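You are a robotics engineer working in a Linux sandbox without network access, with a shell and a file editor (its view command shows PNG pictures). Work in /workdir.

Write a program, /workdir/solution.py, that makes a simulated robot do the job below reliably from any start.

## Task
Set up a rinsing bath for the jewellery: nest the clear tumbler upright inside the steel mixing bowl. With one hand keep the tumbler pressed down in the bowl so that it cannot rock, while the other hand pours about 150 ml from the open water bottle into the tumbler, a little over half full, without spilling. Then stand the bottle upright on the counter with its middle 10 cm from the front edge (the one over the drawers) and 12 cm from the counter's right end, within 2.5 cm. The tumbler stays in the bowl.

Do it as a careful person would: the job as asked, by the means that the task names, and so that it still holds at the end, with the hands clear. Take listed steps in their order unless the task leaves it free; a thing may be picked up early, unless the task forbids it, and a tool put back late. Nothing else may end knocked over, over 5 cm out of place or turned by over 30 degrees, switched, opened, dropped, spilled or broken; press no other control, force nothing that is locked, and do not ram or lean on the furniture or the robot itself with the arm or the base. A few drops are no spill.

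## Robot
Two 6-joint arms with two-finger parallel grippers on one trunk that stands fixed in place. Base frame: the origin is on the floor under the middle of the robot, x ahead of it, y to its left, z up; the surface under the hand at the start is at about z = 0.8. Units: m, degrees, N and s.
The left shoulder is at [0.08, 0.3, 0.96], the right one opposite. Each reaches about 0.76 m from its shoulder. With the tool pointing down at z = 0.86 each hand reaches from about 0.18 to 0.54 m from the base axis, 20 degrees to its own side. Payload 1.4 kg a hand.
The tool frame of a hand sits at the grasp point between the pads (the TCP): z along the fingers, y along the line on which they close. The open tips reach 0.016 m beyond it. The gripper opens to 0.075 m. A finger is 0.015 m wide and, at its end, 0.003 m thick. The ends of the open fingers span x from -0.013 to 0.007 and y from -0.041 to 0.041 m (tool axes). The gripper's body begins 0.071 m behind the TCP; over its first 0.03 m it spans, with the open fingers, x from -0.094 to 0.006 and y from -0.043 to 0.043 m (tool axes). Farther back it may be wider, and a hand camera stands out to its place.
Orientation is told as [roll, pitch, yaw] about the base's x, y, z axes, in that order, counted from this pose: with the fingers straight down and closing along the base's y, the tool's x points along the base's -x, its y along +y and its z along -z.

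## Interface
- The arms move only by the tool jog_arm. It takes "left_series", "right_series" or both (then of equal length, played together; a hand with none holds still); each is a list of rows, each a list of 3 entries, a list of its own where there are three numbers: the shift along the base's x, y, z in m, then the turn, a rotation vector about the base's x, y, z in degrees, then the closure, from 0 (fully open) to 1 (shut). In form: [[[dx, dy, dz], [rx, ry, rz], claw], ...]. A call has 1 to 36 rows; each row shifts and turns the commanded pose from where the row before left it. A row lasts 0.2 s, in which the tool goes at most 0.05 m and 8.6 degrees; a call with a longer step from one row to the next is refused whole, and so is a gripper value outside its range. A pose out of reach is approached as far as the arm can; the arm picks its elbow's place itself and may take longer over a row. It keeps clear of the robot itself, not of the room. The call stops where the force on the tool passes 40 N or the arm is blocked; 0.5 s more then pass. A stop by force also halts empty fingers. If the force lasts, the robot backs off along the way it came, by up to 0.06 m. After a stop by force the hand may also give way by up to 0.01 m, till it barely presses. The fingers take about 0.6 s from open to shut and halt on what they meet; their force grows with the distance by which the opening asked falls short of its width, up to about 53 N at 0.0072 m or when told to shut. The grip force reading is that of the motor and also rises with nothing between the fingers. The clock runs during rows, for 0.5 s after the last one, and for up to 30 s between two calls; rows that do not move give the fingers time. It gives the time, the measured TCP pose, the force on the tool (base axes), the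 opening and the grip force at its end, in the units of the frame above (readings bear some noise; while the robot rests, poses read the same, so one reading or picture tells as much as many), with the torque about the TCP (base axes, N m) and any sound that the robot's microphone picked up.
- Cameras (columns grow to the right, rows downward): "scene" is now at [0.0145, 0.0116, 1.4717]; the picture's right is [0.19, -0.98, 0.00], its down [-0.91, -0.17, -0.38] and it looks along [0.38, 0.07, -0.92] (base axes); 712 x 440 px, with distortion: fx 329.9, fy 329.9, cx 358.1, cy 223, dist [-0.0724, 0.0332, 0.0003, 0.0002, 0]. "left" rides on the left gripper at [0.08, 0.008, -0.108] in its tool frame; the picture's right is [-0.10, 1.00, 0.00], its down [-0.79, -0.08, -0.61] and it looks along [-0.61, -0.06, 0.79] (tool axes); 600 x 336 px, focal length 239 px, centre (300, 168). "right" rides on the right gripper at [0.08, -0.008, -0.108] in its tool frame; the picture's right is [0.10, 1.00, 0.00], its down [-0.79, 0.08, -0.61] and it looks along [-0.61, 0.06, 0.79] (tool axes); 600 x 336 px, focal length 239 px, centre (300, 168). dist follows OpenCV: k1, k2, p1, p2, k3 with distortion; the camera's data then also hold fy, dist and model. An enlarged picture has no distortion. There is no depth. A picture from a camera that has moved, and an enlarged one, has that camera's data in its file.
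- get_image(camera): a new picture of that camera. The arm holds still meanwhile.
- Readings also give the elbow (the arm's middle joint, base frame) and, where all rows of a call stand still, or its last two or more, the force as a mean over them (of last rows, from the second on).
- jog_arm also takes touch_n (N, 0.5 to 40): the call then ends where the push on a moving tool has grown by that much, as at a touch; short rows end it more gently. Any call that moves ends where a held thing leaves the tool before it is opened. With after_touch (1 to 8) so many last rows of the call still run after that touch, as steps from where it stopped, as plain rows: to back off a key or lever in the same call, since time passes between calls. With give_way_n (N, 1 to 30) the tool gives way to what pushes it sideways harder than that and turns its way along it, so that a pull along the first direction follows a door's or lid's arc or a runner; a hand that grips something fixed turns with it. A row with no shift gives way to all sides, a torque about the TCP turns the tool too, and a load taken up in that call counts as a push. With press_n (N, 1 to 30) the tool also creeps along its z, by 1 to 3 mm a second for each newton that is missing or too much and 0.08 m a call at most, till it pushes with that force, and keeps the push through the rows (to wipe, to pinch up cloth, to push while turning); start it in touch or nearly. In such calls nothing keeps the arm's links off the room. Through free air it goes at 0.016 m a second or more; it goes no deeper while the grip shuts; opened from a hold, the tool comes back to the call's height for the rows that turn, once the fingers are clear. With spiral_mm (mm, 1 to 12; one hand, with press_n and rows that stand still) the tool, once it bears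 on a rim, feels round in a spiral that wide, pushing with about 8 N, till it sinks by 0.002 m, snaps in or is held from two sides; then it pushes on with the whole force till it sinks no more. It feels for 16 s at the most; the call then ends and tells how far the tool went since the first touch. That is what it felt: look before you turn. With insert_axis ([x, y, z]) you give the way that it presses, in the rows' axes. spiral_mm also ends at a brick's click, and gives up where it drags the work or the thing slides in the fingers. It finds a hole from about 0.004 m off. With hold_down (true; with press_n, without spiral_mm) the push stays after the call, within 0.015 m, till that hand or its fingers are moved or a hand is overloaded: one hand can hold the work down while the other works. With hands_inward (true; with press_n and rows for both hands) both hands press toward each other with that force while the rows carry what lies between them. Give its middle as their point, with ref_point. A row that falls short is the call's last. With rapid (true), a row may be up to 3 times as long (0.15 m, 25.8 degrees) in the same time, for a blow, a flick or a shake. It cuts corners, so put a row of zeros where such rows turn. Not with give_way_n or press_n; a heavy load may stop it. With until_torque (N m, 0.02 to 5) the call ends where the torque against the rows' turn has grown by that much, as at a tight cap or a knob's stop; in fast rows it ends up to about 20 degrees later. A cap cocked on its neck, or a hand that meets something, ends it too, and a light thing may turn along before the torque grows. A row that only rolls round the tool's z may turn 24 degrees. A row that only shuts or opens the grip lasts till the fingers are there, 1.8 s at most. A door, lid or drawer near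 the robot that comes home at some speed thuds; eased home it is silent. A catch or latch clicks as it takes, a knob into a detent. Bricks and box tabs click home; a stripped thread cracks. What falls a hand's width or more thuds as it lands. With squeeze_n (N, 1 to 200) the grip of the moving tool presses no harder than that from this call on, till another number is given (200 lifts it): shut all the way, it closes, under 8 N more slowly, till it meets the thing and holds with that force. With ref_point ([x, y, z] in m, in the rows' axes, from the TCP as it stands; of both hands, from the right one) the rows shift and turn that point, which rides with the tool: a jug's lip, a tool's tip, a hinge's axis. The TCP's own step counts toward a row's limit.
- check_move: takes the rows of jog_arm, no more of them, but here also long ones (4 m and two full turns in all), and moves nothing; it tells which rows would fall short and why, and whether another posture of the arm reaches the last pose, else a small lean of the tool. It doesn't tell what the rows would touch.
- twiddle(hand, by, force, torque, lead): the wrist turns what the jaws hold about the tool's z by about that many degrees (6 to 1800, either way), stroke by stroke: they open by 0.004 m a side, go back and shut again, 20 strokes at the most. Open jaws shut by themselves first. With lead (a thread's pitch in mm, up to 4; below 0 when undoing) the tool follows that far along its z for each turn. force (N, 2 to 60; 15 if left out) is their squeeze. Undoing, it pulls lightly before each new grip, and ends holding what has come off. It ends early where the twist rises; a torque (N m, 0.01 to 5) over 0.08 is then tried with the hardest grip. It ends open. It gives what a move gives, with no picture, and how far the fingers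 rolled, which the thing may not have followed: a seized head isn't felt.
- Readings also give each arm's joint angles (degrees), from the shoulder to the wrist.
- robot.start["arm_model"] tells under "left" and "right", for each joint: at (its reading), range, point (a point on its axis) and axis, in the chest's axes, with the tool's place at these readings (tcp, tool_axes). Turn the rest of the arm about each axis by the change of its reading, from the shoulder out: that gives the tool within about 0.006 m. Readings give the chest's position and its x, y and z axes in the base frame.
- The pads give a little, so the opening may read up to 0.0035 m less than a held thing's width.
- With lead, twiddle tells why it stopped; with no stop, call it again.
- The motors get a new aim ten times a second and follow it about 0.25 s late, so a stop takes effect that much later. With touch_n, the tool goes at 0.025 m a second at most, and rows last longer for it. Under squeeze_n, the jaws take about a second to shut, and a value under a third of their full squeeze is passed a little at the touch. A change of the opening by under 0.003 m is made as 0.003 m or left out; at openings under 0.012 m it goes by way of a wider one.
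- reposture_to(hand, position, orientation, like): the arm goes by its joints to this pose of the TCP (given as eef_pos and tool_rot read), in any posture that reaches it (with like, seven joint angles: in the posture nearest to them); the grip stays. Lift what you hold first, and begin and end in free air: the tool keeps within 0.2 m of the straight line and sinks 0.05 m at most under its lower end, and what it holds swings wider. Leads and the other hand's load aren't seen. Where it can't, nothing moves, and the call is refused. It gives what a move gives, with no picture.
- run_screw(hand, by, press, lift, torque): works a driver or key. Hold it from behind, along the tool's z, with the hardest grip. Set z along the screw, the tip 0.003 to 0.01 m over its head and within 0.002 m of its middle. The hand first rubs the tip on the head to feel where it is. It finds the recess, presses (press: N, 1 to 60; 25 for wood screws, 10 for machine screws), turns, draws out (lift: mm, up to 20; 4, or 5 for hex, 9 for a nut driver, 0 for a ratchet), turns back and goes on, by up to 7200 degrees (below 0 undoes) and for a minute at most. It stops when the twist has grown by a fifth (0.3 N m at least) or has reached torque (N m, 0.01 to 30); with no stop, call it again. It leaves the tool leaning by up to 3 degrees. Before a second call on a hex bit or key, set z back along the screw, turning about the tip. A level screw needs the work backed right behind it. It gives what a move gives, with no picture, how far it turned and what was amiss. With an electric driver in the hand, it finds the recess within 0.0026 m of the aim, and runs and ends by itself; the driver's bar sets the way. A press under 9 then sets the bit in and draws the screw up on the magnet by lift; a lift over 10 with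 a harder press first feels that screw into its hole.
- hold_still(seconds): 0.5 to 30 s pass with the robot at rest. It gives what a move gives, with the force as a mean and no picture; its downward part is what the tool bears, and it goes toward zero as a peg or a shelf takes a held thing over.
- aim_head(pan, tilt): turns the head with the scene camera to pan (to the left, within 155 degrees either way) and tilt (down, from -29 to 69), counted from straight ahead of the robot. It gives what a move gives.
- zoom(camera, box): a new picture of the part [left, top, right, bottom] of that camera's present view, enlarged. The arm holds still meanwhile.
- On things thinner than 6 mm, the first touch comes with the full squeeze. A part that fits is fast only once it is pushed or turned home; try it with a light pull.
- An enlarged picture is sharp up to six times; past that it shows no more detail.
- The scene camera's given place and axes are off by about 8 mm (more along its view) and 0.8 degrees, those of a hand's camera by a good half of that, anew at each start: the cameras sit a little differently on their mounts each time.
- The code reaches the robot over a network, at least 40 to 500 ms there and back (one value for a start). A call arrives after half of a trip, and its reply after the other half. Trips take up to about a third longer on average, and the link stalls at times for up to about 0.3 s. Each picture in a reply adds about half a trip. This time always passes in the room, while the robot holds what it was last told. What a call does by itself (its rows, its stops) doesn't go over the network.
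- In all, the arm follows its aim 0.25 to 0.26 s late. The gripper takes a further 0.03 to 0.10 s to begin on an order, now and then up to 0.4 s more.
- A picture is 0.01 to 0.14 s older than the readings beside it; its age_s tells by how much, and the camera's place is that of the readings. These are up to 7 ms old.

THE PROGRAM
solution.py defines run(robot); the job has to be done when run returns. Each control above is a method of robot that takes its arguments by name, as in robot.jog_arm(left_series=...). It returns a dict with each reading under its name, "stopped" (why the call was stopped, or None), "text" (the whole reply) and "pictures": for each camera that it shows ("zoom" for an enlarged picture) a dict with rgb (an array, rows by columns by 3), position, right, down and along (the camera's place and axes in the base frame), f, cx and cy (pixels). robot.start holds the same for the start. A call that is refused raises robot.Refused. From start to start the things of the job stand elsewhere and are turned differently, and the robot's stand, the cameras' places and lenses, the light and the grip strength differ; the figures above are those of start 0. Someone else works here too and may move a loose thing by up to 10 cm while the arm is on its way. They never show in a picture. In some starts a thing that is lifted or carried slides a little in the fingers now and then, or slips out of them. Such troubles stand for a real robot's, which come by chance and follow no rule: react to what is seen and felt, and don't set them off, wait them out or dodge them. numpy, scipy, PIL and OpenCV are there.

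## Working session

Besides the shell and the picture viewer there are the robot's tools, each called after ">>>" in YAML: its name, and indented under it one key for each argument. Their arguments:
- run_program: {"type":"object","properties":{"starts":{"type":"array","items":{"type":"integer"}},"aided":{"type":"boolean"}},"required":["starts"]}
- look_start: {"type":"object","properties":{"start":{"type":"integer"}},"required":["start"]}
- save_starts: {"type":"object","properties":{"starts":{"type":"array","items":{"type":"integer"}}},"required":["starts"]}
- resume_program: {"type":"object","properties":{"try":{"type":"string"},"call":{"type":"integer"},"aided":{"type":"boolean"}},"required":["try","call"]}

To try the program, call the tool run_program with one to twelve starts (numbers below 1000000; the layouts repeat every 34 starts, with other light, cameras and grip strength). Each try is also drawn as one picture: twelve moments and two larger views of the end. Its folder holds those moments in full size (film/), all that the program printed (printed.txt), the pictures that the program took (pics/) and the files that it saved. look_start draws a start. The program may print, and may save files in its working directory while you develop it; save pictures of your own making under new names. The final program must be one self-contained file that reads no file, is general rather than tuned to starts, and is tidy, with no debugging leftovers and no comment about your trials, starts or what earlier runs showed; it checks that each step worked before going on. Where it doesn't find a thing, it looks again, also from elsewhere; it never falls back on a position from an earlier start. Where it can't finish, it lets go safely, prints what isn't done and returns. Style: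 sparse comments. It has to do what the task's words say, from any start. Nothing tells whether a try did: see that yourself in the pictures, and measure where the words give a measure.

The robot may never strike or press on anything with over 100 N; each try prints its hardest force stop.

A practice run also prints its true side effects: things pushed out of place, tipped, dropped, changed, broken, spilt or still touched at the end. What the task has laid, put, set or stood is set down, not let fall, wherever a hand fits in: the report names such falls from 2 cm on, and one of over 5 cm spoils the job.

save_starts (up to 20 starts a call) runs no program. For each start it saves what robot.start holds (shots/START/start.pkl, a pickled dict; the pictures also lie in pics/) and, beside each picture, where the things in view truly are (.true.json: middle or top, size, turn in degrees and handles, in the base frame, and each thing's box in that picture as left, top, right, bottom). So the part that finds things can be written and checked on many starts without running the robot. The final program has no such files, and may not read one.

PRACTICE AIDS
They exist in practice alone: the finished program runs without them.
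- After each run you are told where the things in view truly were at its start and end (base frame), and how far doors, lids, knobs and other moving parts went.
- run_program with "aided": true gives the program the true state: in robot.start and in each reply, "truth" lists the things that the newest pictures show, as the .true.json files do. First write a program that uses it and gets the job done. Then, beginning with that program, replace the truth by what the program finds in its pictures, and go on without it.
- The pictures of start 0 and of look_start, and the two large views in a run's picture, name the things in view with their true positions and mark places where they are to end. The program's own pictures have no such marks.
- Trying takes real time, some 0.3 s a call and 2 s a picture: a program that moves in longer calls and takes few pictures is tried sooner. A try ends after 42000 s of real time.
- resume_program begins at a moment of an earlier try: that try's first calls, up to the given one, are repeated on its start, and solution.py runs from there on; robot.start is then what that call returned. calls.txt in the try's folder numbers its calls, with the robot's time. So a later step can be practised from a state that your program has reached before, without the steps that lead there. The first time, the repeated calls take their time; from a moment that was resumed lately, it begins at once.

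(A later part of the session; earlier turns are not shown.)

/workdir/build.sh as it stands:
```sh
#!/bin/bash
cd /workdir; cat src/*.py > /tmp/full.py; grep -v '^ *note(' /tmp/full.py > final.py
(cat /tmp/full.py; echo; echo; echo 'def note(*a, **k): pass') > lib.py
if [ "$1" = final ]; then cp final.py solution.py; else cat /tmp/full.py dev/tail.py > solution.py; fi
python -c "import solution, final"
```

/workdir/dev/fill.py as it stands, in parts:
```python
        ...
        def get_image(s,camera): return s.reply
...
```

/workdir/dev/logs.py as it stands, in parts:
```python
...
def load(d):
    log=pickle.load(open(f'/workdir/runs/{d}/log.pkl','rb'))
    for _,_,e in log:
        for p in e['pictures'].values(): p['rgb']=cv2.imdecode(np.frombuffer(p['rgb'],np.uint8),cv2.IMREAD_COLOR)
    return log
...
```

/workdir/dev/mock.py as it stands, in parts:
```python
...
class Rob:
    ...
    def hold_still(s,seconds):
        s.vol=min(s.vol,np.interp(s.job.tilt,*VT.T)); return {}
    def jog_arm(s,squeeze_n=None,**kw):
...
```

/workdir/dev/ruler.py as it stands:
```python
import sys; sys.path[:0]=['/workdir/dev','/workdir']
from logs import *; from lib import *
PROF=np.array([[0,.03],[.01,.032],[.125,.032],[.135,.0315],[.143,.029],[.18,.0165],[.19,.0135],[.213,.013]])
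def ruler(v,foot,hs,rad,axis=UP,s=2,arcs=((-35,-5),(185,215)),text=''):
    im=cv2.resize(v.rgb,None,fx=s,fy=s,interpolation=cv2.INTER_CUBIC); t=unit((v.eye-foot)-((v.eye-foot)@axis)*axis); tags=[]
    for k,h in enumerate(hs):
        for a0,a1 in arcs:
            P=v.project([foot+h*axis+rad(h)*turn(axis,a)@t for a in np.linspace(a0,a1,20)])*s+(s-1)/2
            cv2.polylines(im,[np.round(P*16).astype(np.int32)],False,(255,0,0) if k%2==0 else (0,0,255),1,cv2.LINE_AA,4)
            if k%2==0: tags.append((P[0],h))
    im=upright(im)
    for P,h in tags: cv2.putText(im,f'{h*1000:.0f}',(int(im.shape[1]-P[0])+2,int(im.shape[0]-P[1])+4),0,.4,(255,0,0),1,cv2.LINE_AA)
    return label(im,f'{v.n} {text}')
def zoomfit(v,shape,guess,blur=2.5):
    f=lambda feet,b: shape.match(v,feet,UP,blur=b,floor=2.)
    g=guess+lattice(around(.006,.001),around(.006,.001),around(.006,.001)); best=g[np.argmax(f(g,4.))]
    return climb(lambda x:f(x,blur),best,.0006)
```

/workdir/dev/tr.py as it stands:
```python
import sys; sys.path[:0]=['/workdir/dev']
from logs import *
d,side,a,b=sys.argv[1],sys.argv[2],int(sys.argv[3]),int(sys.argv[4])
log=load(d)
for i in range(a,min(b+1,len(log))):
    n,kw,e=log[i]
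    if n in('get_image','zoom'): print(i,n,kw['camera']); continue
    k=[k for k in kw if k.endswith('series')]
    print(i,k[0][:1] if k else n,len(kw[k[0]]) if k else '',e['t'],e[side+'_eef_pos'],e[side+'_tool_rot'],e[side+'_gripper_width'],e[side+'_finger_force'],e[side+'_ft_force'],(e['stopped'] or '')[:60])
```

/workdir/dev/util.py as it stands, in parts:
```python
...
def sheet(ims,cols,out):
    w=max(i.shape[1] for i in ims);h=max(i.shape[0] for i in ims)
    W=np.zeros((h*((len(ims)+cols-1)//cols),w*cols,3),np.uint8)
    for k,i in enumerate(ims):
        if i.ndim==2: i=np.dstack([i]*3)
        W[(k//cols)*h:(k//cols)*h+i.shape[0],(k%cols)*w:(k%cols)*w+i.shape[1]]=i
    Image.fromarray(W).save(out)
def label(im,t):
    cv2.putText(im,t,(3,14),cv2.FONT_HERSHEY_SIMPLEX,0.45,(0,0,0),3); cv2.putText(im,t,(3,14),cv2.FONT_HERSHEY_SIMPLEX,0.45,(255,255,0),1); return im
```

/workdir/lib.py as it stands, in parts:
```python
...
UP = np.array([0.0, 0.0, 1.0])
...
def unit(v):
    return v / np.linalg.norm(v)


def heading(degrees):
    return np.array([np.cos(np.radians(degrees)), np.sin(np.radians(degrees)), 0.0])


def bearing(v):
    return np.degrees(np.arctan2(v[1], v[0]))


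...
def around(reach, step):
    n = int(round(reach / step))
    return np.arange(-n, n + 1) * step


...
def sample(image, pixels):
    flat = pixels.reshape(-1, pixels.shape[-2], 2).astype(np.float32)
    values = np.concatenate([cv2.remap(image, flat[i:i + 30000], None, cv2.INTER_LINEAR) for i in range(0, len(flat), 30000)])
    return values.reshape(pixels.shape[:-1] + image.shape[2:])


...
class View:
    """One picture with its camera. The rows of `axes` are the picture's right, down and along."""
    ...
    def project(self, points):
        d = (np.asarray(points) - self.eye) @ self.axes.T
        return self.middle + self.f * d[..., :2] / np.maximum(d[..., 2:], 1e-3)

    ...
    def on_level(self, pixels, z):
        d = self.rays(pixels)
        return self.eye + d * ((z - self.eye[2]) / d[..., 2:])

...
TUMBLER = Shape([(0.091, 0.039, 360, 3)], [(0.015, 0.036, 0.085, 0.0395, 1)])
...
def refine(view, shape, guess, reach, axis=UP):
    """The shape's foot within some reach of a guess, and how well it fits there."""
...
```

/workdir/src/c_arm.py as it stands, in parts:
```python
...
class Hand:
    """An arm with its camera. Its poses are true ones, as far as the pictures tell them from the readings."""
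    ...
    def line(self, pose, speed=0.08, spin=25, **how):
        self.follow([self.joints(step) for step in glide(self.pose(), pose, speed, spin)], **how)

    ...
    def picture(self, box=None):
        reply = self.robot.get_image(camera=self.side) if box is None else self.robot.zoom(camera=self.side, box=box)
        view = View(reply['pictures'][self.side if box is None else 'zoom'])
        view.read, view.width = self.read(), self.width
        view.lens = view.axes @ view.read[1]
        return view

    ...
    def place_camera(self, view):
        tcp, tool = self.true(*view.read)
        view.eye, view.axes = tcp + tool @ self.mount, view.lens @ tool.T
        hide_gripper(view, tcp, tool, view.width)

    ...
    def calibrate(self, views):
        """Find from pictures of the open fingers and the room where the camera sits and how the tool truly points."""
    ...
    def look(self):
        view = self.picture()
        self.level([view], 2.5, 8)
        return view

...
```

```bash
cd /workdir; python - <<'E'
import sys; sys.path[:0]=['/workdir/dev']
from logs import *
ims=[]
for d in ('012_start14','012_start5'):
    log=load(d); ns=[i for i,(n,kw,e) in enumerate(log) if n=='zoom' and kw['camera']=='scene']; print(d,ns)
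    for n in ns[-3:]:
        p=log[n][2]['pictures']['zoom']; print(p['rgb'].shape,p['f']); ims.append(label(p['rgb'].copy(),f'{d} {n}'))
sheet(ims,2,'/workdir/view/a.png')
E
```

```text
012_start14 [33, 39, 44, 86, 93, 100, 107, 114, 121, 128, 135, 142, 157]
(443, 712, 3) 1435.8
(443, 712, 3) 1435.8
(443, 712, 3) 1435.8
012_start5 [31, 36, 41, 81, 88, 95, 102, 109, 116, 123, 130, 137, 152]
(443, 712, 3) 1478.6
(443, 712, 3) 1478.6
(443, 712, 3) 1478.6
```

View /workdir/view/a.png

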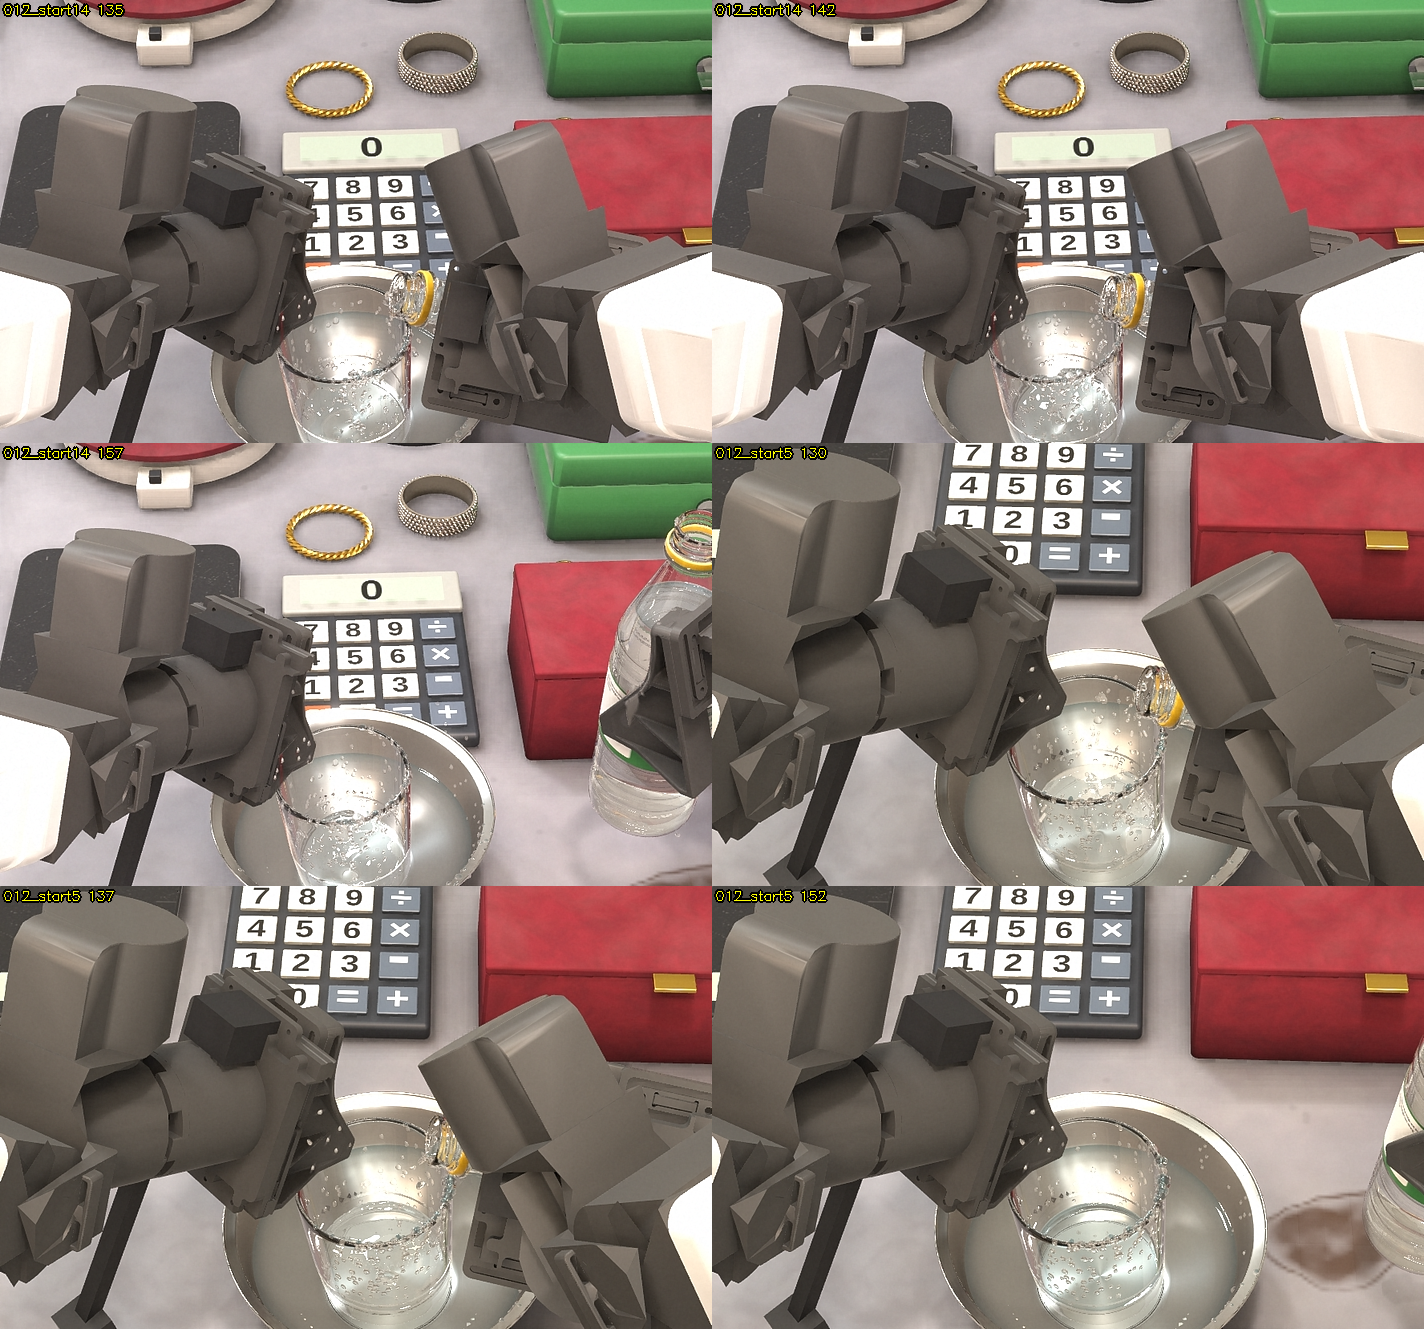

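```bash
cd /workdir; cp solution.py /tmp/solution_016.py; for s in 1053 1040; do grep POURED runs/016_start$s/notes.txt | tail -1; n=$(grep POURED runs/016_start$s/notes.txt | tail -1 | cut -d' ' -f1); python dev/tr.py 016_start$s left $n $n; done
cat > dev/empty.py <<'E'
import numpy as np
from scipy.spatial.transform import Rotation as Rot
def run(robot):
    R = Rot.from_euler('xyz', robot.start['left_tool_rot'], degrees=True).as_matrix() @ np.diag([-1., 1, -1])
    h = R[:, 2] * [1, 1, 0]; h /= np.linalg.norm(h)
    def go(n, d, r):
        a = robot.jog_arm(left_series=[[(np.array(d) / n).tolist(), (np.array(r) / n).tolist(), 1.0]] * n)
        print(a['left_eef_pos'], a['left_tool_rot'], a['left_gripper_width'], a['stopped'], 'out of reach' in a['text'])
    go(36, [0, 0, 0.2], [0, 0, 0]); go(36, [0.03, 0.24, 0], [0, 0, 0])
    go(36, [0, 0, 0], 60 * h); go(36, [0, 0, 0], 50 * h)
    robot.hold_still(seconds=6); robot.get_image(camera='scene')
E
cp dev/empty.py solution.py
```

```text
133 POURED 139.4
133 r 12 363.0 [0.4894, -0.005, 0.8871] [-2.9, -59.1, -45.6] 0.0077 27.0 [0.4, 0.0, 9.1] 
179 POURED 150.9
179 r 12 445.3 [0.6018, 0.0335, 0.9046] [-2.4, -62.9, -38.2] 0.0066 48.6 [-0.4, -0.4, 7.6] 
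```

>>> resume_program:
  try: "016_start1053"
  call: 133

```text
start 1053: the program ran to its end; ended at 403 s after 6 calls; force stops 0; side effects: tumbler tipped; spilled 140 ml or g; bottle is still touched; tumbler is still touched; something was spilt; picture: runs/017_start1053/film.png
truly, at the start (base frame, m): tumbler middle [0.58, 0.135, 0.846], turned 14.0 degrees; wash bowl top [0.464, -0.022, 0.804], turned -176.0 degrees; water bottle middle [0.432, -0.183, 0.906], turned 148.0 degrees; lid middle [0.61, -0.25, 0.806], turned -90.0 degrees; wash bowl middle [0.464, -0.022, 0.835], turned -176.0 degrees; top right drawer middle [0.591, 0.431, 0.667], slid to 0.0 (shut 0.0, open 0.36); ring box lid middle [0.719, -0.362, 0.84], turned to -0.0 degrees (shut 0.0, open 100.0); ring box middle [0.72, -0.362, 0.818], turned -90.0 degrees; receipt pad middle [0.715, 0.38, 0.802], turned -90.0 degrees; long gift box lid middle [0.722, -0.195, 0.879], turned to -0.0 degrees (shut 0.0, open 100.0); long gift box middle [0.722, -0.195, 0.837], turned -90.0 degrees; counter scale tare button middle [0.699, 0.14, 0.819], slid to -0.0 (shut 0.0, open 0.002); ink pad middle [0.719, 0.505, 0.806], turned -90.0 degrees; clear key middle [0.697, 0.056, 0.815], slid to -0.0 (shut 0.0, open 0.002); plus key middle [0.697, -0.037, 0.815], slid to -0.0 (shut 0.0, open 0.002); counter scale middle [0.785, 0.195, 0.809], turned -90.0 degrees
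truly, at the end (base frame, m): tumbler middle [0.523, 0.288, 0.982], turned -64.0 degrees; wash bowl top [0.438, -0.004, 0.804], turned -176.0 degrees; water bottle middle [0.495, -0.201, 0.973], turned 151.0 degrees; counter packing end top [0.54, -0.03, 0.8], turned -90.0 degrees; lid middle [0.61, -0.25, 0.806], turned -90.0 degrees; long gift box lid middle [0.722, -0.195, 0.879], turned to -0.0 degrees (shut 0.0, open 100.0); wash bowl middle [0.438, -0.004, 0.835], turned -176.0 degrees; long gift box middle [0.722, -0.195, 0.837], turned -90.0 degrees; plus key middle [0.697, -0.036, 0.816], slid to -0.0 (shut 0.0, open 0.002); ring box lid middle [0.719, -0.362, 0.84], turned to -0.0 degrees (shut 0.0, open 100.0); counter scale tare button middle [0.699, 0.14, 0.819], slid to -0.0 (shut 0.0, open 0.002); ring box middle [0.72, -0.362, 0.818], turned -90.0 degrees; equals key middle [0.697, -0.005, 0.816], slid to -0.0 (shut 0.0, open 0.002); minus key middle [0.727, -0.036, 0.816], slid to -0.0 (shut 0.0, open 0.002); receipt pad middle [0.715, 0.38, 0.802], turned -90.0 degrees; 3 key middle [0.727, -0.005, 0.816], slid to -0.0 (shut 0.0, open 0.002)
truly, parts that move: top right drawer slides from 0 (shut) to 360 (open) mm: 0 at the start, 0 to 0 on the way, 0 at the end; ring box lid turns from 0 (shut) to 100 (open) degrees: -0 at the start, -0 to -0 on the way, -0 at the end; long gift box lid turns from 0 (shut) to 100 (open) degrees: -0 at the start, -0 to -0 on the way, -0 at the end; counter scale tare button slides from 0 (shut) to 2 (open) mm: -0 at the start, -0 to -0 on the way, -0 at the end; clear key slides from 0 (shut) to 2 (open) mm: -0 at the start, -0 to -0 on the way, -0 at the end; plus key slides from 0 (shut) to 2 (open) mm: -0 at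 the start, -0 to -0 on the way, -0 at the end; equals key slides from 0 (shut) to 2 (open) mm: -0 at the start, -0 to -0 on the way, -0 at the end; minus key slides from 0 (shut) to 2 (open) mm: -0 at the start, -0 to -0 on the way, -0 at the end
[0.4532, 0.026, 1.0013] [-4.8, -42.3, -43.2] 0.0063 None False
[0.4808, 0.2636, 1.0161] [-5.1, -44.1, -42.5] 0.0063 None False
[0.4761, 0.2598, 0.992] [58.4, -25.0, -87.1] 0.0063 None False
[0.4893, 0.2585, 1.007] [93.8, 7.8, -97.3] 0.0063 None False
```

>>> resume_program:
  try: "016_start1040"
  call: 179

```text
start 1040: the program ran to its end; ended at 484 s after 6 calls; force stops 0; side effects: tumbler tipped; spilled 189 ml or g; bottle is still touched; tumbler is still touched; something was spilt; picture: runs/018_start1040/film.png
truly, at the start (base frame, m): tumbler middle [0.583, 0.274, 0.846], turned 144.0 degrees; wash bowl top [0.584, 0.008, 0.804], turned 25.0 degrees; water bottle middle [0.517, -0.232, 0.906], turned 118.0 degrees; counter packing end top [0.59, -0.03, 0.8], turned -90.0 degrees; wash bowl middle [0.584, 0.008, 0.835], turned 25.0 degrees; top right drawer middle [0.641, 0.431, 0.667], slid to 0.0 (shut 0.0, open 0.36); lid middle [0.66, -0.25, 0.806], turned -90.0 degrees; receipt pad middle [0.765, 0.38, 0.802], turned -90.0 degrees; counter scale tare button middle [0.749, 0.14, 0.819], slid to -0.0 (shut 0.0, open 0.002); clear key middle [0.747, 0.057, 0.815], slid to -0.0 (shut 0.0, open 0.002); ink pad middle [0.769, 0.505, 0.806], turned -90.0 degrees; 0 key middle [0.747, 0.026, 0.815], slid to -0.0 (shut 0.0, open 0.002)
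truly, at the end (base frame, m): tumbler middle [0.643, 0.323, 0.958], turned 147.0 degrees; wash bowl top [0.554, 0.025, 0.804], turned 26.0 degrees; water bottle middle [0.616, -0.165, 1.0], turned 155.0 degrees; long gift box lid middle [0.772, -0.195, 0.879], turned to -0.0 degrees (shut 0.0, open 100.0); lid middle [0.66, -0.25, 0.806], turned -90.0 degrees; long gift box middle [0.772, -0.195, 0.837], turned -90.0 degrees; plus key middle [0.747, -0.036, 0.815], slid to -0.0 (shut 0.0, open 0.002); wash bowl middle [0.554, 0.025, 0.835], turned 26.0 degrees; receipt pad middle [0.765, 0.38, 0.802], turned -90.0 degrees; minus key middle [0.777, -0.036, 0.815], slid to -0.0 (shut 0.0, open 0.002); counter scale tare button middle [0.749, 0.14, 0.819], slid to -0.0 (shut 0.0, open 0.002); equals key middle [0.747, -0.005, 0.815], slid to -0.0 (shut 0.0, open 0.002); 3 key middle [0.777, -0.005, 0.815], slid to -0.0 (shut 0.0, open 0.002); times key middle [0.807, -0.036, 0.815], slid to -0.0 (shut 0.0, open 0.002); 0 key middle [0.747, 0.026, 0.815], slid to -0.0 (shut 0.0, open 0.002); ring box lid middle [0.769, -0.362, 0.84], turned to -0.0 degrees (shut 0.0, open 100.0)
truly, parts that move: top right drawer slides from 0 (shut) to 360 (open) mm: 0 at the start, 0 to 0 on the way, 0 at the end; counter scale tare button slides from 0 (shut) to 2 (open) mm: -0 at the start, -0 to -0 on the way, -0 at the end; clear key slides from 0 (shut) to 2 (open) mm: -0 at the start, -0 to -0 on the way, -0 at the end; 0 key slides from 0 (shut) to 2 (open) mm: -0 at the start, -0 to -0 on the way, -0 at the end; 1 key slides from 0 (shut) to 2 (open) mm: -0 at the start, -0 to -0 on the way, -0 at the end; equals key slides from 0 (shut) to 2 (open) mm: -0 at the start,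 -0 to -0 on the way, -0 at the end; 2 key slides from 0 (shut) to 2 (open) mm: -0 at the start, -0 to -0 on the way, -0 at the end; plus key slides from 0 (shut) to 2 (open) mm: -0 at the start, -0 to -0 on the way, -0 at the end
[0.5612, 0.0582, 1.0058] [-5.8, -45.7, -34.3] 0.006 None False
[0.5922, 0.2957, 1.0156] [-6.1, -47.0, -33.6] 0.006 None False
[0.5873, 0.2909, 0.9869] [58.6, -26.5, -82.0] 0.006 None False
[0.6001, 0.2896, 1.0053] [95.4, 10.3, -92.2] 0.0059 None False
```

```bash
cd /workdir; ./build.sh; cat > dev/levcache.py <<'E'
import sys,os,glob; sys.path[:0]=['/workdir/dev','/workdir']
from logs import *; from lib import *
def last_views(d):
    log=load(d)
    keep=[i for i,(n,kw,e) in enumerate(log) if n in('get_image','zoom') and kw['camera']=='left']
    if log[keep[-1]][0]!='zoom' or len(log)-keep[-1]>4: return None
    class R:
        start=log[0][2]
        def get_image(s,camera): return s.reply
    r=R(); rd=dict(r.start); h=Hand(r,'left',rd); vs=[]
    for i,(n,kw,e) in enumerate(log):
        if 'left_eef_pos' in e: rd.update(e)
        if i in keep[:3]+keep[-2:]:
            r.reply={'pictures':{'left':list(e['pictures'].values())[0]}}
            v=h.look() if i==keep[-2] else h.picture(); v.n=i; vs.append(v)
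            if len(vs)==3: h.calibrate(vs)
    h.place_camera(vs[-1]); return [v.__dict__|{'maps':{}} for v in vs[-2:]]
out={}
for d in sorted(os.listdir('/workdir/runs')):
    if d[:3] in('014','015','016'):
        try: r=last_views(d)
        except Exception as e: r=None; print(d,repr(e))
        if r: out[d]=r
pickle.dump(out,open('/tmp/levels.pkl','wb')); print(list(out))
E
python dev/levcache.py; grep -h -B1 -A6 "RETRY the tumbler is not" runs/016_start104[078]/notes.txt | grep -v 'go \|swept' | cut -c1-120
```

```text
['014_start15', '014_start2', '014_start24', '014_start30', '014_start31', '015_start1023', '015_start1024', '015_start1026', '015_start1027', '015_start1028', '015_start1029', '015_start1030', '015_start1032', '015_start1033', '015_start1036', '016_start1037', '016_start1038', '016_start1039', '016_start1040', '016_start1042', '016_start1043', '016_start1046', '016_start1047', '016_start1048', '016_start1049', '016_start1052', '016_start1053']
19 confirm 0.49 -22.0 11.3 0.00 tumbler@[559,287,802]
19 RETRY the tumbler is not where it was seen 
23 again 0.65 bowl@[582,15,796]
25 again 0.17 tumbler@[567,265,803]
25 wider 0.77 tumbler@[645,349,799]
--
18 confirm 0.42 -11.5 7.00 9.00 tumbler@[391,206,810]
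18 RETRY the tumbler is not where it was seen 
22 again 0.71 bowl@[434,27,793]
24 again 0.08 tumbler@[383,206,802]
24 wider 0.76 tumbler@[459,234,799]
--
18 confirm 0.47 14.5 -5.75 0.50 tumbler@[570,275,801]
18 RETRY the tumbler is not where it was seen 
22 again 0.72 bowl@[532,0,794]
24 again 0.18 tumbler@[527,267,801]
24 wider 0.84 tumbler@[591,349,800]
```

```bash
cd /workdir; cat > dev/lev2.py <<'E'
import sys,pickle; sys.path[:0]=['/workdir/dev','/workdir']
from ruler import *
import matplotlib; matplotlib.use('Agg'); import matplotlib.pyplot as plt
D=pickle.load(open('/tmp/levels.pkl','rb'))
def mk(d):
    v=View.__new__(View); v.__dict__.update(d); v.maps={}; return v
hs=np.arange(.02,.078,.0005)
fig,ax=plt.subplots(7,4,figsize=(16,14))
for a,(d,(w,v)) in zip(ax.ravel(),D.items()):
    w,v=mk(w),mk(v); g=v.on_level(np.array(v.grey.shape[::-1])/2,.864)-.06*UP
    f0,s0=refine(w,TUMBLER,g,.012); f,s=zoomfit(v,TUMBLER,f0)
    az=bearing(v.eye-f)
    P=np.array([[f+h*UP+(.0335+.04*h)*heading(az+t) for t in around(50,2)] for h in hs])
    L=np.log(v.rgb.astype(np.float32)+15); F=np.dstack([L.mean(2),L[...,2]-L[...,0]]); S=sample(cv2.GaussianBlur(F,(0,0),1.2),v.project(P))
    k=3; step=np.median(S[:-2*k]-S[2*k:],1)
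    a.plot(hs[k:-k]*1000,step[:,0]); a.plot(hs[k:-k]*1000,-3*step[:,1]); a.set_ylim(-.3,.4); a.grid()
    a.set_title(f'{d[2:]} {np.round((f-f0)*1000,1)} s{s0:.2f}/{s:.2f} view{np.degrees(np.arccos(unit(v.eye-f-.06*UP)[2])):.0f}',fontsize=9)
plt.tight_layout(); plt.savefig('/workdir/view/a.png',dpi=85)
E
python dev/lev2.py
```

```text
Traceback (most recent call last):
  File "/workdir/dev/lev2.py", line 3, in <module>
    import matplotlib; matplotlib.use('Agg'); import matplotlib.pyplot as plt
    ^^^^^^^^^^^^^^^^^
ModuleNotFoundError: No module named 'matplotlib'
```

View /workdir/view/a.png

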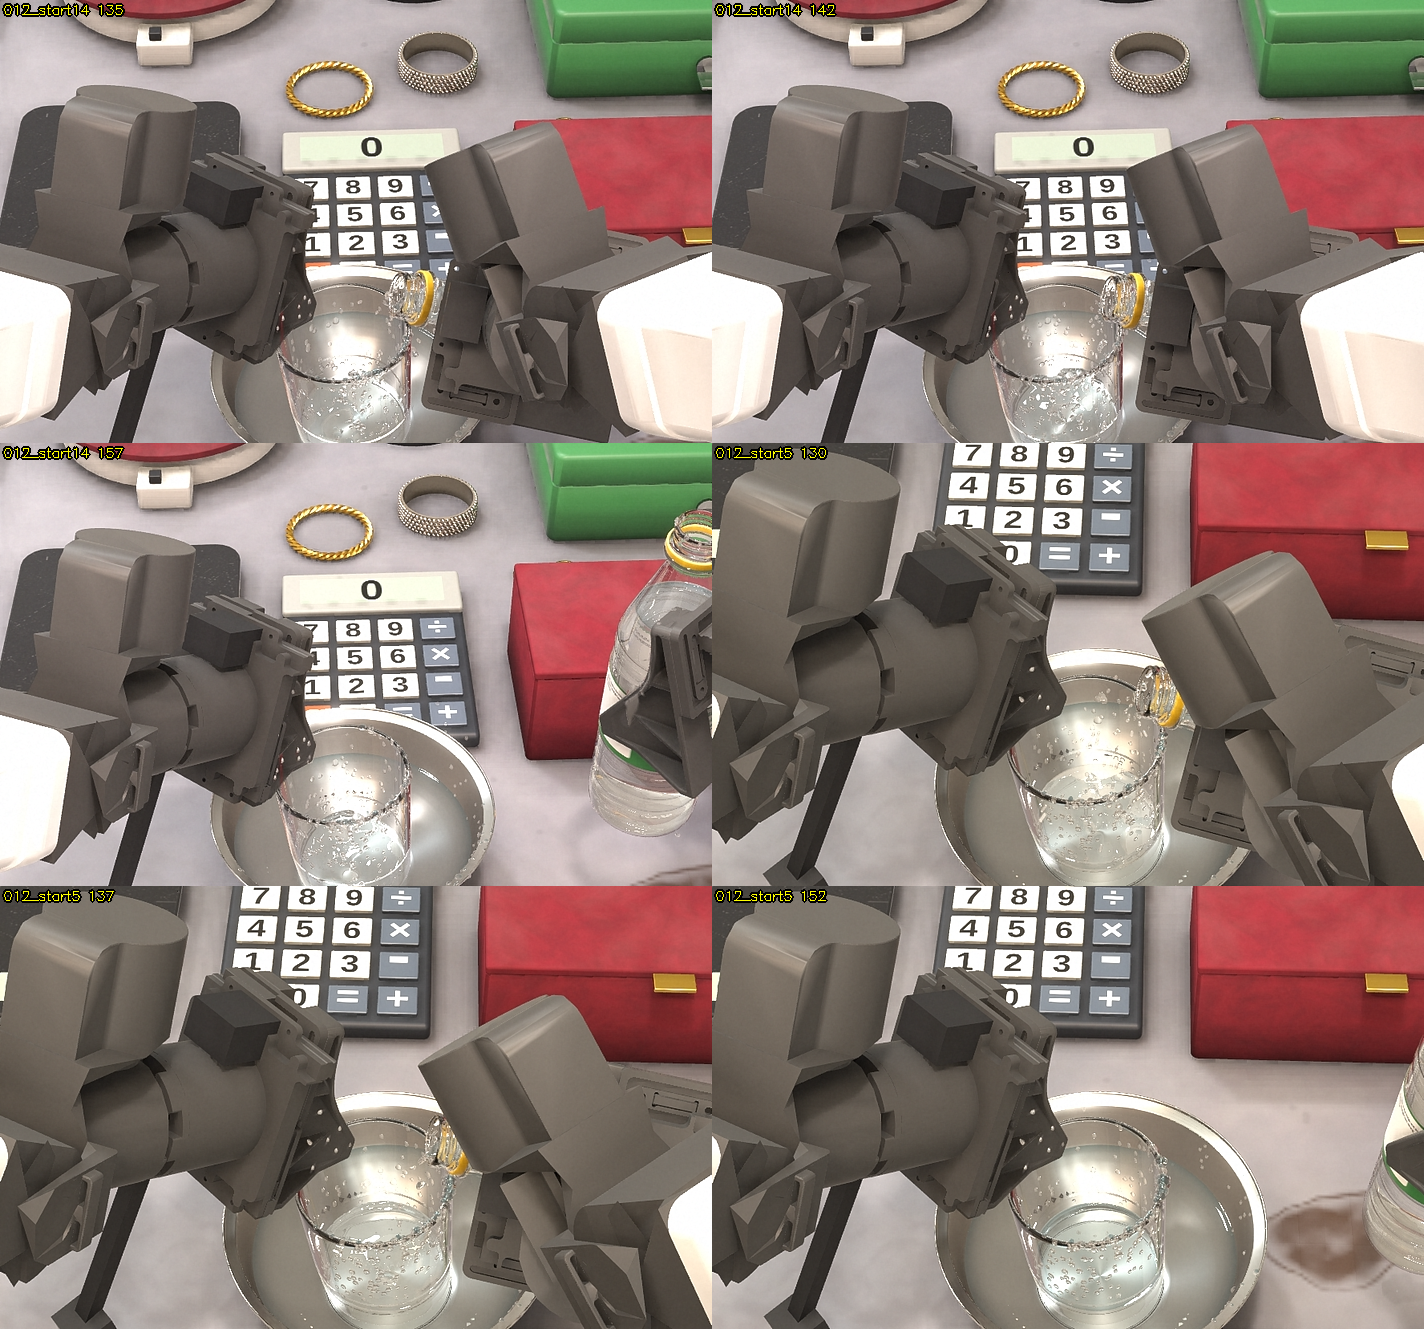

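```bash
cd /workdir; cat > dev/lev2.py <<'E'
import sys,pickle; sys.path[:0]=['/workdir/dev','/workdir']
from ruler import *
D=pickle.load(open('/tmp/levels.pkl','rb'))
def mk(d):
    v=View.__new__(View); v.__dict__.update(d); v.maps={}; return v
hs=np.arange(.02,.078,.0005); ims=[]
for d,(w,v) in D.items():
    w,v=mk(w),mk(v); g=v.on_level(np.array(v.grey.shape[::-1])/2,.864)-.06*UP
    f0,s0=refine(w,TUMBLER,g,.012); f,s=zoomfit(v,TUMBLER,f0)
    az=bearing(v.eye-f)
    P=np.array([[f+h*UP+(.0335+.04*h)*heading(az+t) for t in around(50,2)] for h in hs])
    L=np.log(v.rgb.astype(np.float32)+15); F=np.dstack([L.mean(2),L[...,2]-L[...,0]]); S=sample(cv2.GaussianBlur(F,(0,0),1.2),v.project(P))
    k=3; step=np.median(S[:-2*k]-S[2*k:],1)
    im=np.full((140,320,3),255,np.uint8); X=lambda h:(h-.02)/.058*320
    for h in range(20,80,10): cv2.line(im,(int(X(h/1000)),0),(int(X(h/1000)),140),(210,210,210))
    cv2.line(im,(0,90),(320,90),(210,210,210))
    for y,c in ((step[:,0],(0,0,255)),(-3*step[:,1],(255,0,0))): cv2.polylines(im,[np.c_[X(hs[k:-k]),90-200*y].astype(np.int32)],False,c,1,cv2.LINE_AA)
    ims.append(label(im,f'{d[2]}{d[9:]} s{s0:.2f}/{s:.2f} v{np.degrees(np.arccos(unit(v.eye-f-.06*UP)[2])):.0f} {np.round((f-f0)*1000).astype(int)}'))
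sheet(ims,4,'/workdir/view/a.png')
E
python dev/lev2.py
```

```text
(no output)
```

View /workdir/view/a.png

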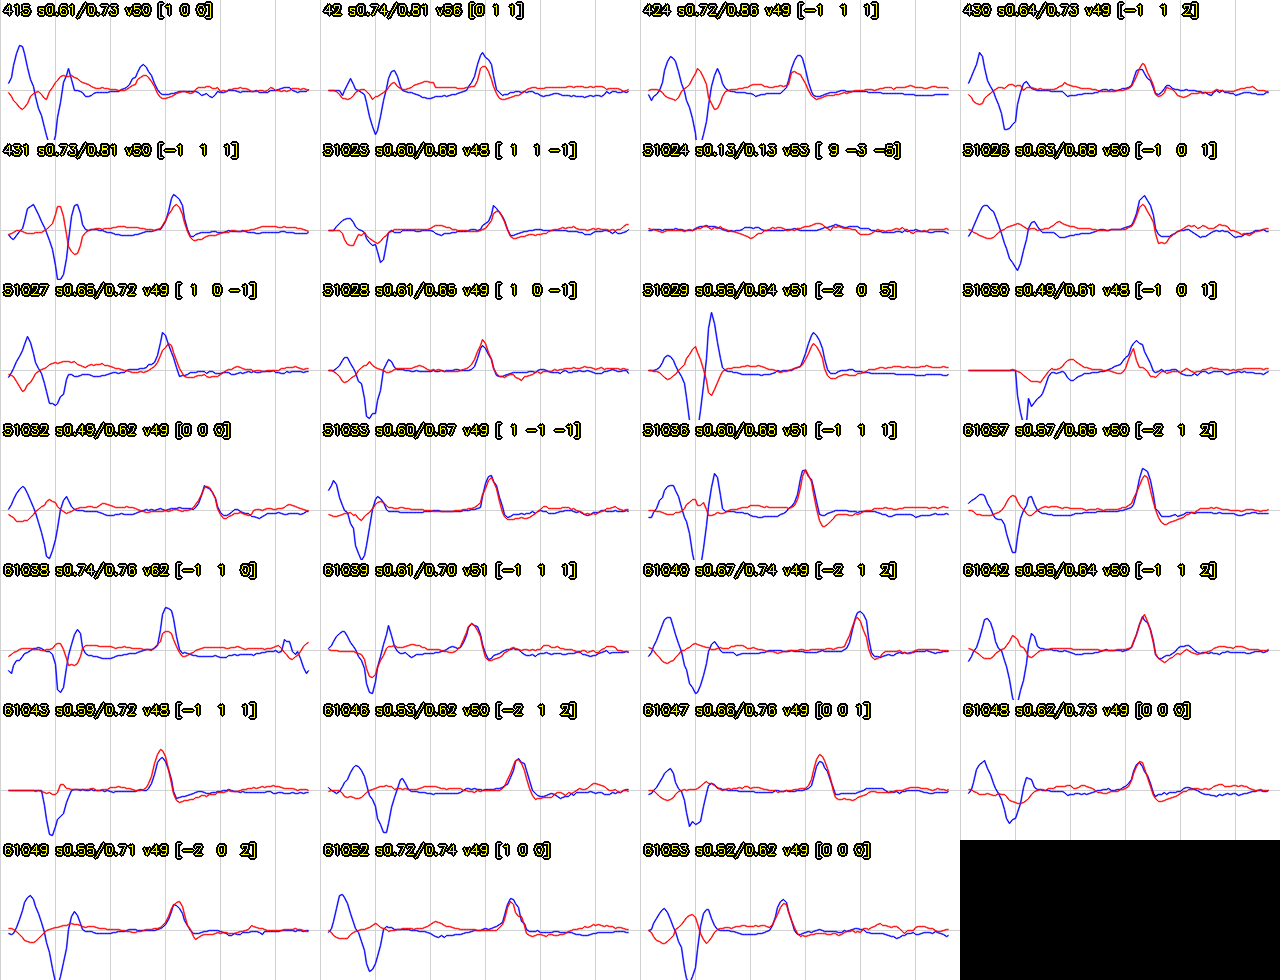

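```bash
cd /workdir; for s in 1046; do echo == $s; grep -v '^[0-9]* *\(go\|swept\|piece\|corner\|ring\|again\|wider\|confirm\|weigh\|held\)' runs/016_start$s/notes.txt | cut -c1-84 | sed -n '10,$p' | sed 's/  */ /g; s/bottle@.*//' | paste -sd'|' | fold -w 3000; done
```

```text
== 1046
45 pressed -0.77 1.38 -2.78 -0.60 0.80 7.40 tumbler@[554,27,803]|61 RETRY the right hand was stopped: stopped in row 14 (right hand): the held thing |65 pressed -0.36 0.47 -1.25 0.40 -0.50 8.10 tumbler@[554,27,803]|83 taken 60.6 5.34 |84 label 1.20 -0.21 -0.21 -0.57 0.26 0.16|84 room 15.4 5.34 4.30|93 label 1.10 -11.5 -0.92 -4.68 5.43 -0.10|106 POURED 0.00|115 label 1.04 -24.9 -0.86 -7.11 5.05 -0.11|115 RETRY the bottle has slid too far in the fingers |117 label 1.06 -27.4 0.82 -14.9 5.60 0.19|117 room 49.3 5.19 5.40|133 label 1.10 -27.7 0.83 -14.4 5.35 -0.03|133 room 22.9 4.98 5.40|137 over 0.34 |138 down -1.78 0.58 -1.02 0.18 |155 taken 60.0 5.55 |156 label 1.19 -0.27 -0.00 -0.06 0.07 0.03|156 room 24.9 5.55 5.40|171 label 1.15 0.03 0.14 -0.38 -0.40 -0.14|183 POURED -0.85|192 label 1.15 -0.02 0.05 -0.68 -0.24 0.00|194 label 1.13 -0.35 -0.10 -0.38 -0.22 -0.01|196 top 80.0 80.0 -0.40 -0.40 8.00 seen-rim [-1,-27,31] seen-guess [-6,2,-8]|198 label 1.12 -0.06 0.10 -0.74 -0.19 0.12|201 label 1.12 -2.19 1.57 -5.88 0.74 0.08|214 POURED 88.0|223 label 1.04 -14.2 1.24 -10.3 0.52 0.10|223 RETRY the bottle has slid too far in the fingers |225 label 1.12 -13.8 1.35 -10.4 0.87 0.22|225 room 52.9 4.87 4.46|238 label 1.09 -14.0 1.36 -10.2 0.90 0.21|238 room 24.6 4.53 4.46|239 over 0.11 |240 down -2.25 -0.30 -0.54 0.36 |256 taken 60.0 4.58 |257 label 1.19 0.06 0.04 -0.05 0.02 -0.01|257 room 26.1 4.58 4.46|269 label 1.16 0.29 -0.03 -0.16 0.01 0.10|281 POURED 91.7|291 label 1.14 -2.23 0.53 -2.34 -0.16 -0.11|294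 label 1.13 -2.45 0.47 -2.39 -0.14 -0.02|296 top 81.4 81.9 -0.20 -0.40 8.50 None|298 label 1.12 -2.27 0.65 -2.38 -0.04 0.07|301 label 1.12 -2.20 0.43 -2.26 -0.19 -0.02|313 POURED 128.0|323 label 1.10 -7.34 2.07 -10.3 0.04 0.08|323 RETRY the bottle has slid too far in the fingers |325 label 1.12 -7.07 2.25 -10.5 0.16 0.24|325 room 53.2 4.10 4.03|338 label 1.15 -7.46 2.12 -10.1 0.18 0.22|338 room 25.7 3.41 4.03|341 over 0.13 |342 down 0.49 0.50 -0.05 0.10 |363 taken 60.0 2.03 |364 label 1.06 -39.5 -3.80 2.70 0.54 -0.14|364 room 1.08 2.06 4.03|364 RETRY the bottle did not come up |365 label 1.06 -39.5 -3.78 2.69 0.54 -0.15|365 room 1.08 2.06 4.03|365 over 1.11 |366 down 2.14 0.72 0.13 0.41 |387 taken 59.1 1.80 |388 label 0.88 -46.6 -12.9 3.36 -1.07 -0.06|388 room 1.12 1.89 4.03|388 RETRY the bottle did not come up |389 label 0.88 -46.6 -13.0 3.34 -1.14 -0.07|389 room 1.12 1.89 4.03|389 over 1.46 |390 down 4.39 -0.37 0.87 0.75 |411 taken 59.1 2.83 |412 label 1.07 -30.9 -13.2 1.77 -2.39 0.54|412 room 1.38 3.00 4.03|412 RETRY the bottle did not come up |413 label 1.07 -31.0 -13.2 1.88 -2.42 0.52|413 room 1.38 3.00 4.03|413 over 0.29 |414 down -0.53 0.72 -0.79 0.06 |433 taken 60.3 2.38 |434 label 0.93 -40.0 -14.3 4.00 -0.53 1.51|434 room 0.67 2.53 4.03|434 RETRY the bottle did not come up |435 label 0.93 -40.0 -14.3 4.00 -0.53 1.51|435 room 0.67 2.53 4.03|435 over 1.10 |436 down 1.01 -1.10 -0.40 0.44 |455 taken 61.8 3.98 |456 label 1.22 0.15 0.20 -0.93 0.12 0.09|4
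56 room 23.1 3.98 4.03|468 label 1.17 0.24 0.03 -0.84 0.13 0.16|480 POURED 134.5|489 label 1.12 -3.44 -2.21 -1.67 -6.35 -0.00|492 label 1.09 -3.19 -2.17 -1.89 -6.42 -0.11|494 top 81.4 81.0 1.30 -0.10 8.30 None|496 label 1.10 -3.40 -2.19 -1.73 -6.39 -0.05|499 label 1.16 -3.39 -2.60 -2.53 -10.6 -0.26|511 POURED 135.6|517 label 1.10 -7.48 -2.63 -8.31 -14.7 -0.12|520 label 1.09 -7.47 -2.67 -8.13 -14.6 -0.05|522 top 82.1 82.0 0.30 -0.30 8.00 None|524 label 1.05 -7.26 -2.70 -8.54 -14.7 -0.06|527 label 1.10 -7.13 -2.56 -8.28 -14.4 0.02|527 RETRY the bottle has slid too far in the fingers |528 label 1.10 -7.03 -2.50 -8.49 -14.5 0.03|528 room 61.9 3.79 3.79|540 label 1.09 -7.34 -2.63 -8.15 -14.6 -0.08|540 room 24.5 2.96 3.79|542 over 0.06 |543 down 0.79 -1.87 -0.58 0.35 |564 taken 60.0 3.40 |565 label 1.19 -0.05 -0.03 0.05 -0.03 0.02|565 room 21.8 3.40 3.95|580 label 1.18 0.16 0.08 -0.16 -0.16 0.10|592 POURED 136.2|601 label 1.11 -9.64 0.12 -3.11 -1.23 -0.04|604 label 1.09 -9.58 0.09 -3.23 -1.34 -0.03|606 top 82.0 82.4 0.70 0.90 8.30 None|608 label 1.07 -9.62 0.10 -3.39 -1.30 0.06|611 label 1.13 -9.50 0.09 -3.00 -0.93 0.35|623 POURED 140.3|624 label 1.10 -13.9 0.35 -3.94 -0.94 0.31|624 room 75.0 3.38 3.90|633 label 1.06 -13.9 0.48 -4.02 -0.93 0.34|633 room 25.5 2.73 3.90|639 label 1.08 -14.2 0.31 -3.51 -1.13 0.08|639 room 26.4 3.30 3.90|643 over 0.13 |644 down 1.80 -0.79 -0.10 0.55 |649 STOOD 0.09 -0.65 -0.00|657 end 
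```

```bash
cd /workdir; grep -v '^[0-9]* *\(go\|swept\|piece\|corner\|ring\|weigh\|held\|label\|room\|top\)' runs/016_start1043/notes.txt | cut -c1-90 | sed 's/  */ /g' | head -120 | paste -sd'|' | fold -w 3000
```

```text
12 find 4.00 0.73 bowl@[434,-67,798]|12 find 4.00 0.82 tumbler@[397,152,802]|12 find 2.00 0.60 bottle@[440,-270,800]|14 again 0.76 tumbler@[397,151,803]|18 confirm 0.71 -0.25 2.75 5.50 tumbler@[397,154,808]|21 pinched 7.30 tumbler@[397,154,808]|23 heft 2.63 7.30|26 again 0.71 bowl@[434,-68,794]|29 confirm 0.36 9.00 -12.5 12.5 bowl@[443,-80,807]|29 RETRY the bowl is not where it was seen |32 over tumbler@[397,154,820]|33 seated -2.82 1.78 -4.16 tumbler@[397,154,808]|39 again 0.77 bowl@[434,-68,792]|41 again 0.78 tumbler@[391,150,805]|45 confirm 0.70 5.50 -4.00 1.50 tumbler@[396,146,807]|49 pinched 8.20 tumbler@[396,146,807]|51 heft 2.52 8.20|54 again 0.73 bowl@[436,-66,790]|57 confirm 0.36 9.50 15.5 -12.2 bowl@[445,-50,778]|57 RETRY the bowl is not where it was seen |60 over tumbler@[396,146,819]|61 seated -1.34 1.08 -2.62 tumbler@[396,146,807]|67 again 0.77 bowl@[435,-66,790]|69 again 0.79 tumbler@[392,142,805]|73 confirm 0.74 2.75 1.75 3.00 tumbler@[395,144,808]|76 pinched 7.70 tumbler@[395,144,808]|78 heft 2.45 7.10|81 again 0.73 bowl@[434,-67,790]|84 confirm 0.39 11.3 20.8 -10.8 bowl@[445,-47,780]|84 RETRY the bowl is not where it was seen |88 over tumbler@[395,144,820]|89 seated -1.17 0.01 -1.38 tumbler@[395,144,808]|95 again 0.77 bowl@[436,-66,790]|97 again 0.76 tumbler@[395,137,805]|101 confirm 0.74 1.50 1.75 2.50 tumbler@[396,138,807]|105 pinched 7.70 tumbler@[396,138,807]|107 heft 2.37 6.50|110 again 0.71 bowl@[435,-65,789]|113 confirm 0.35 8.00 14.2 -10.2 bowl@[443,-51,779]|113 RETRY the bowl is not where it was seen |116 over tumbler@[396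,138,819]|117 seated -0.70 -0.05 -0.62 tumbler@[396,138,807]|123 again 0.77 bowl@[436,-66,790]|125 again 0.77 tumbler@[399,130,805]|129 confirm 0.74 1.75 0.00 2.25 tumbler@[401,130,807]|135 pinched 6.50 tumbler@[401,130,807]|137 heft 2.26 6.50|138 RETRY the left hand was stopped: stopped in row 15 (left hand): the held thing left th|143 again 0.71 bowl@[431,-82,791]|145 again 0.10 tumbler@[422,130,810]|145 wider 0.40 tumbler@[509,148,801]|145 find 1.00 0.62 tumbler@[753,20,800]|147 again 0.42 tumbler@[791,18,797]|147 wider 0.42 tumbler@[791,18,797]|147 find 1.00 0.42 tumbler@[612,27,799]|150 find 2.00 0.64 tumbler@[436,-104,799]|152 again 0.76 tumbler@[432,-101,807]|152 confirm 0.59 2.00 -17.5 6.50 bowl@[433,-99,798]|152 nested -1.50 -1.75 8.75|156 confirm 0.59 1.25 5.75 7.75 tumbler@[433,-95,814]|159 pinched 7.70 tumbler@[433,-95,814]|160 pressed -1.59 0.68 -2.91 0.30 -1.30 8.20 tumbler@[433,-95,814]|162 again 0.61 bottle@[440,-278,800]|165 confirm 0.33 -2.25 -7.00 2.50 bottle@[438,-285,803]|165 RETRY the bottle is not where it was seen |169 again 0.62 bottle@[439,-275,801]|172 confirm 0.34 -0.75 -10.3 2.25 bottle@[438,-285,803]|172 RETRY the bottle is not where it was seen |176 again 0.62 bottle@[439,-276,800]|179 confirm 0.36 -2.50 -9.50 4.00 bottle@[437,-285,804]|181 confirm 0.46 -0.75 8.75 5.50 bottle@[436,-276,810]|183 confirm 0.58 -2.00 -1.25 5.50 bottle@[434,-278,815]|187 taken 59.8 5.19 bottle@
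[431,-278,833]|203 POURED 0.00|224 RETRY the bottle has slid too far in the fingers |235 over 0.52 bottle@[441,-332,829]|236 down -4.08 1.56 -1.37 0.72 bottle@[441,-332,815]|241 again 0.56 bottle@[436,-327,804]|244 confirm 0.40 -5.50 -13.5 -2.00 bottle@[430,-341,802]|248 confirm 0.39 15.0 17.8 11.2 bottle@[445,-323,814]|248 RETRY the bottle is not where it was seen |252 again 0.62 bottle@[441,-327,801]|255 confirm 0.42 -9.75 -13.0 2.75 bottle@[431,-340,804]|257 confirm 0.37 7.50 13.5 3.50 bottle@[439,-326,807]|259 confirm 0.49 -2.75 -0.25 5.00 bottle@[436,-326,812]|265 taken 59.2 3.88 bottle@[440,-327,840]|266 RETRY the bottle did not come up |267 over 5.74 bottle@[425,-338,816]|268 down -3.98 1.18 -3.06 0.69 bottle@[425,-338,812]|273 again 0.61 bottle@[426,-325,803]|276 confirm 0.39 -2.00 -9.75 1.75 bottle@[424,-335,805]|278 confirm 0.37 14.0 13.0 8.50 bottle@[438,-322,814]|283 confirm 0.49 -14.5 -3.75 -1.00 bottle@[424,-325,813]|287 taken 61.0 4.00 bottle@[425,-325,840]|308 POURED 127.4|339 POURED 134.7|355 RETRY the bottle has slid too far in the fingers |364 over 0.51 bottle@[446,-333,826]|365 down -2.22 1.48 0.01 0.15 bottle@[446,-333,813]|370 again 0.56 bottle@[443,-324,804]|373 confirm 0.40 -4.25 -13.0 -2.00 bottle@[438,-337,802]|376 confirm 0.41 17.7 16.5 11.0 bottle@[456,-320,813]|376 RETRY the bottle is not where it was seen |380 again 0.59 bottle@[445,-322,801]|383 confirm 0.39 -7.50 -12.7 2.75 bottle@[438,-335,804]|388 confirm 0.43 5.25 10.3 7.00 bottle@[443,-325,811]|391 confirm 0.51 0.50 0.00 2.00 bottle@[444,-325,813]|396 taken 59.8 4.25 bottle@[443,-325,835]|416 POURED 143.8|425 over 0.11 bottle@[449,-333,827]|426 down -3.76 1.72 0.29 0.51 bottle@[449,-333,813]|431 again 0.55 bottle@[443,-329,804]|431 STOOD 7.21 -2.84 -0.00|437 confirm 0.60 -5.50 1.00 -1.00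 tumbler@[428,-94,813]|439 end 
```

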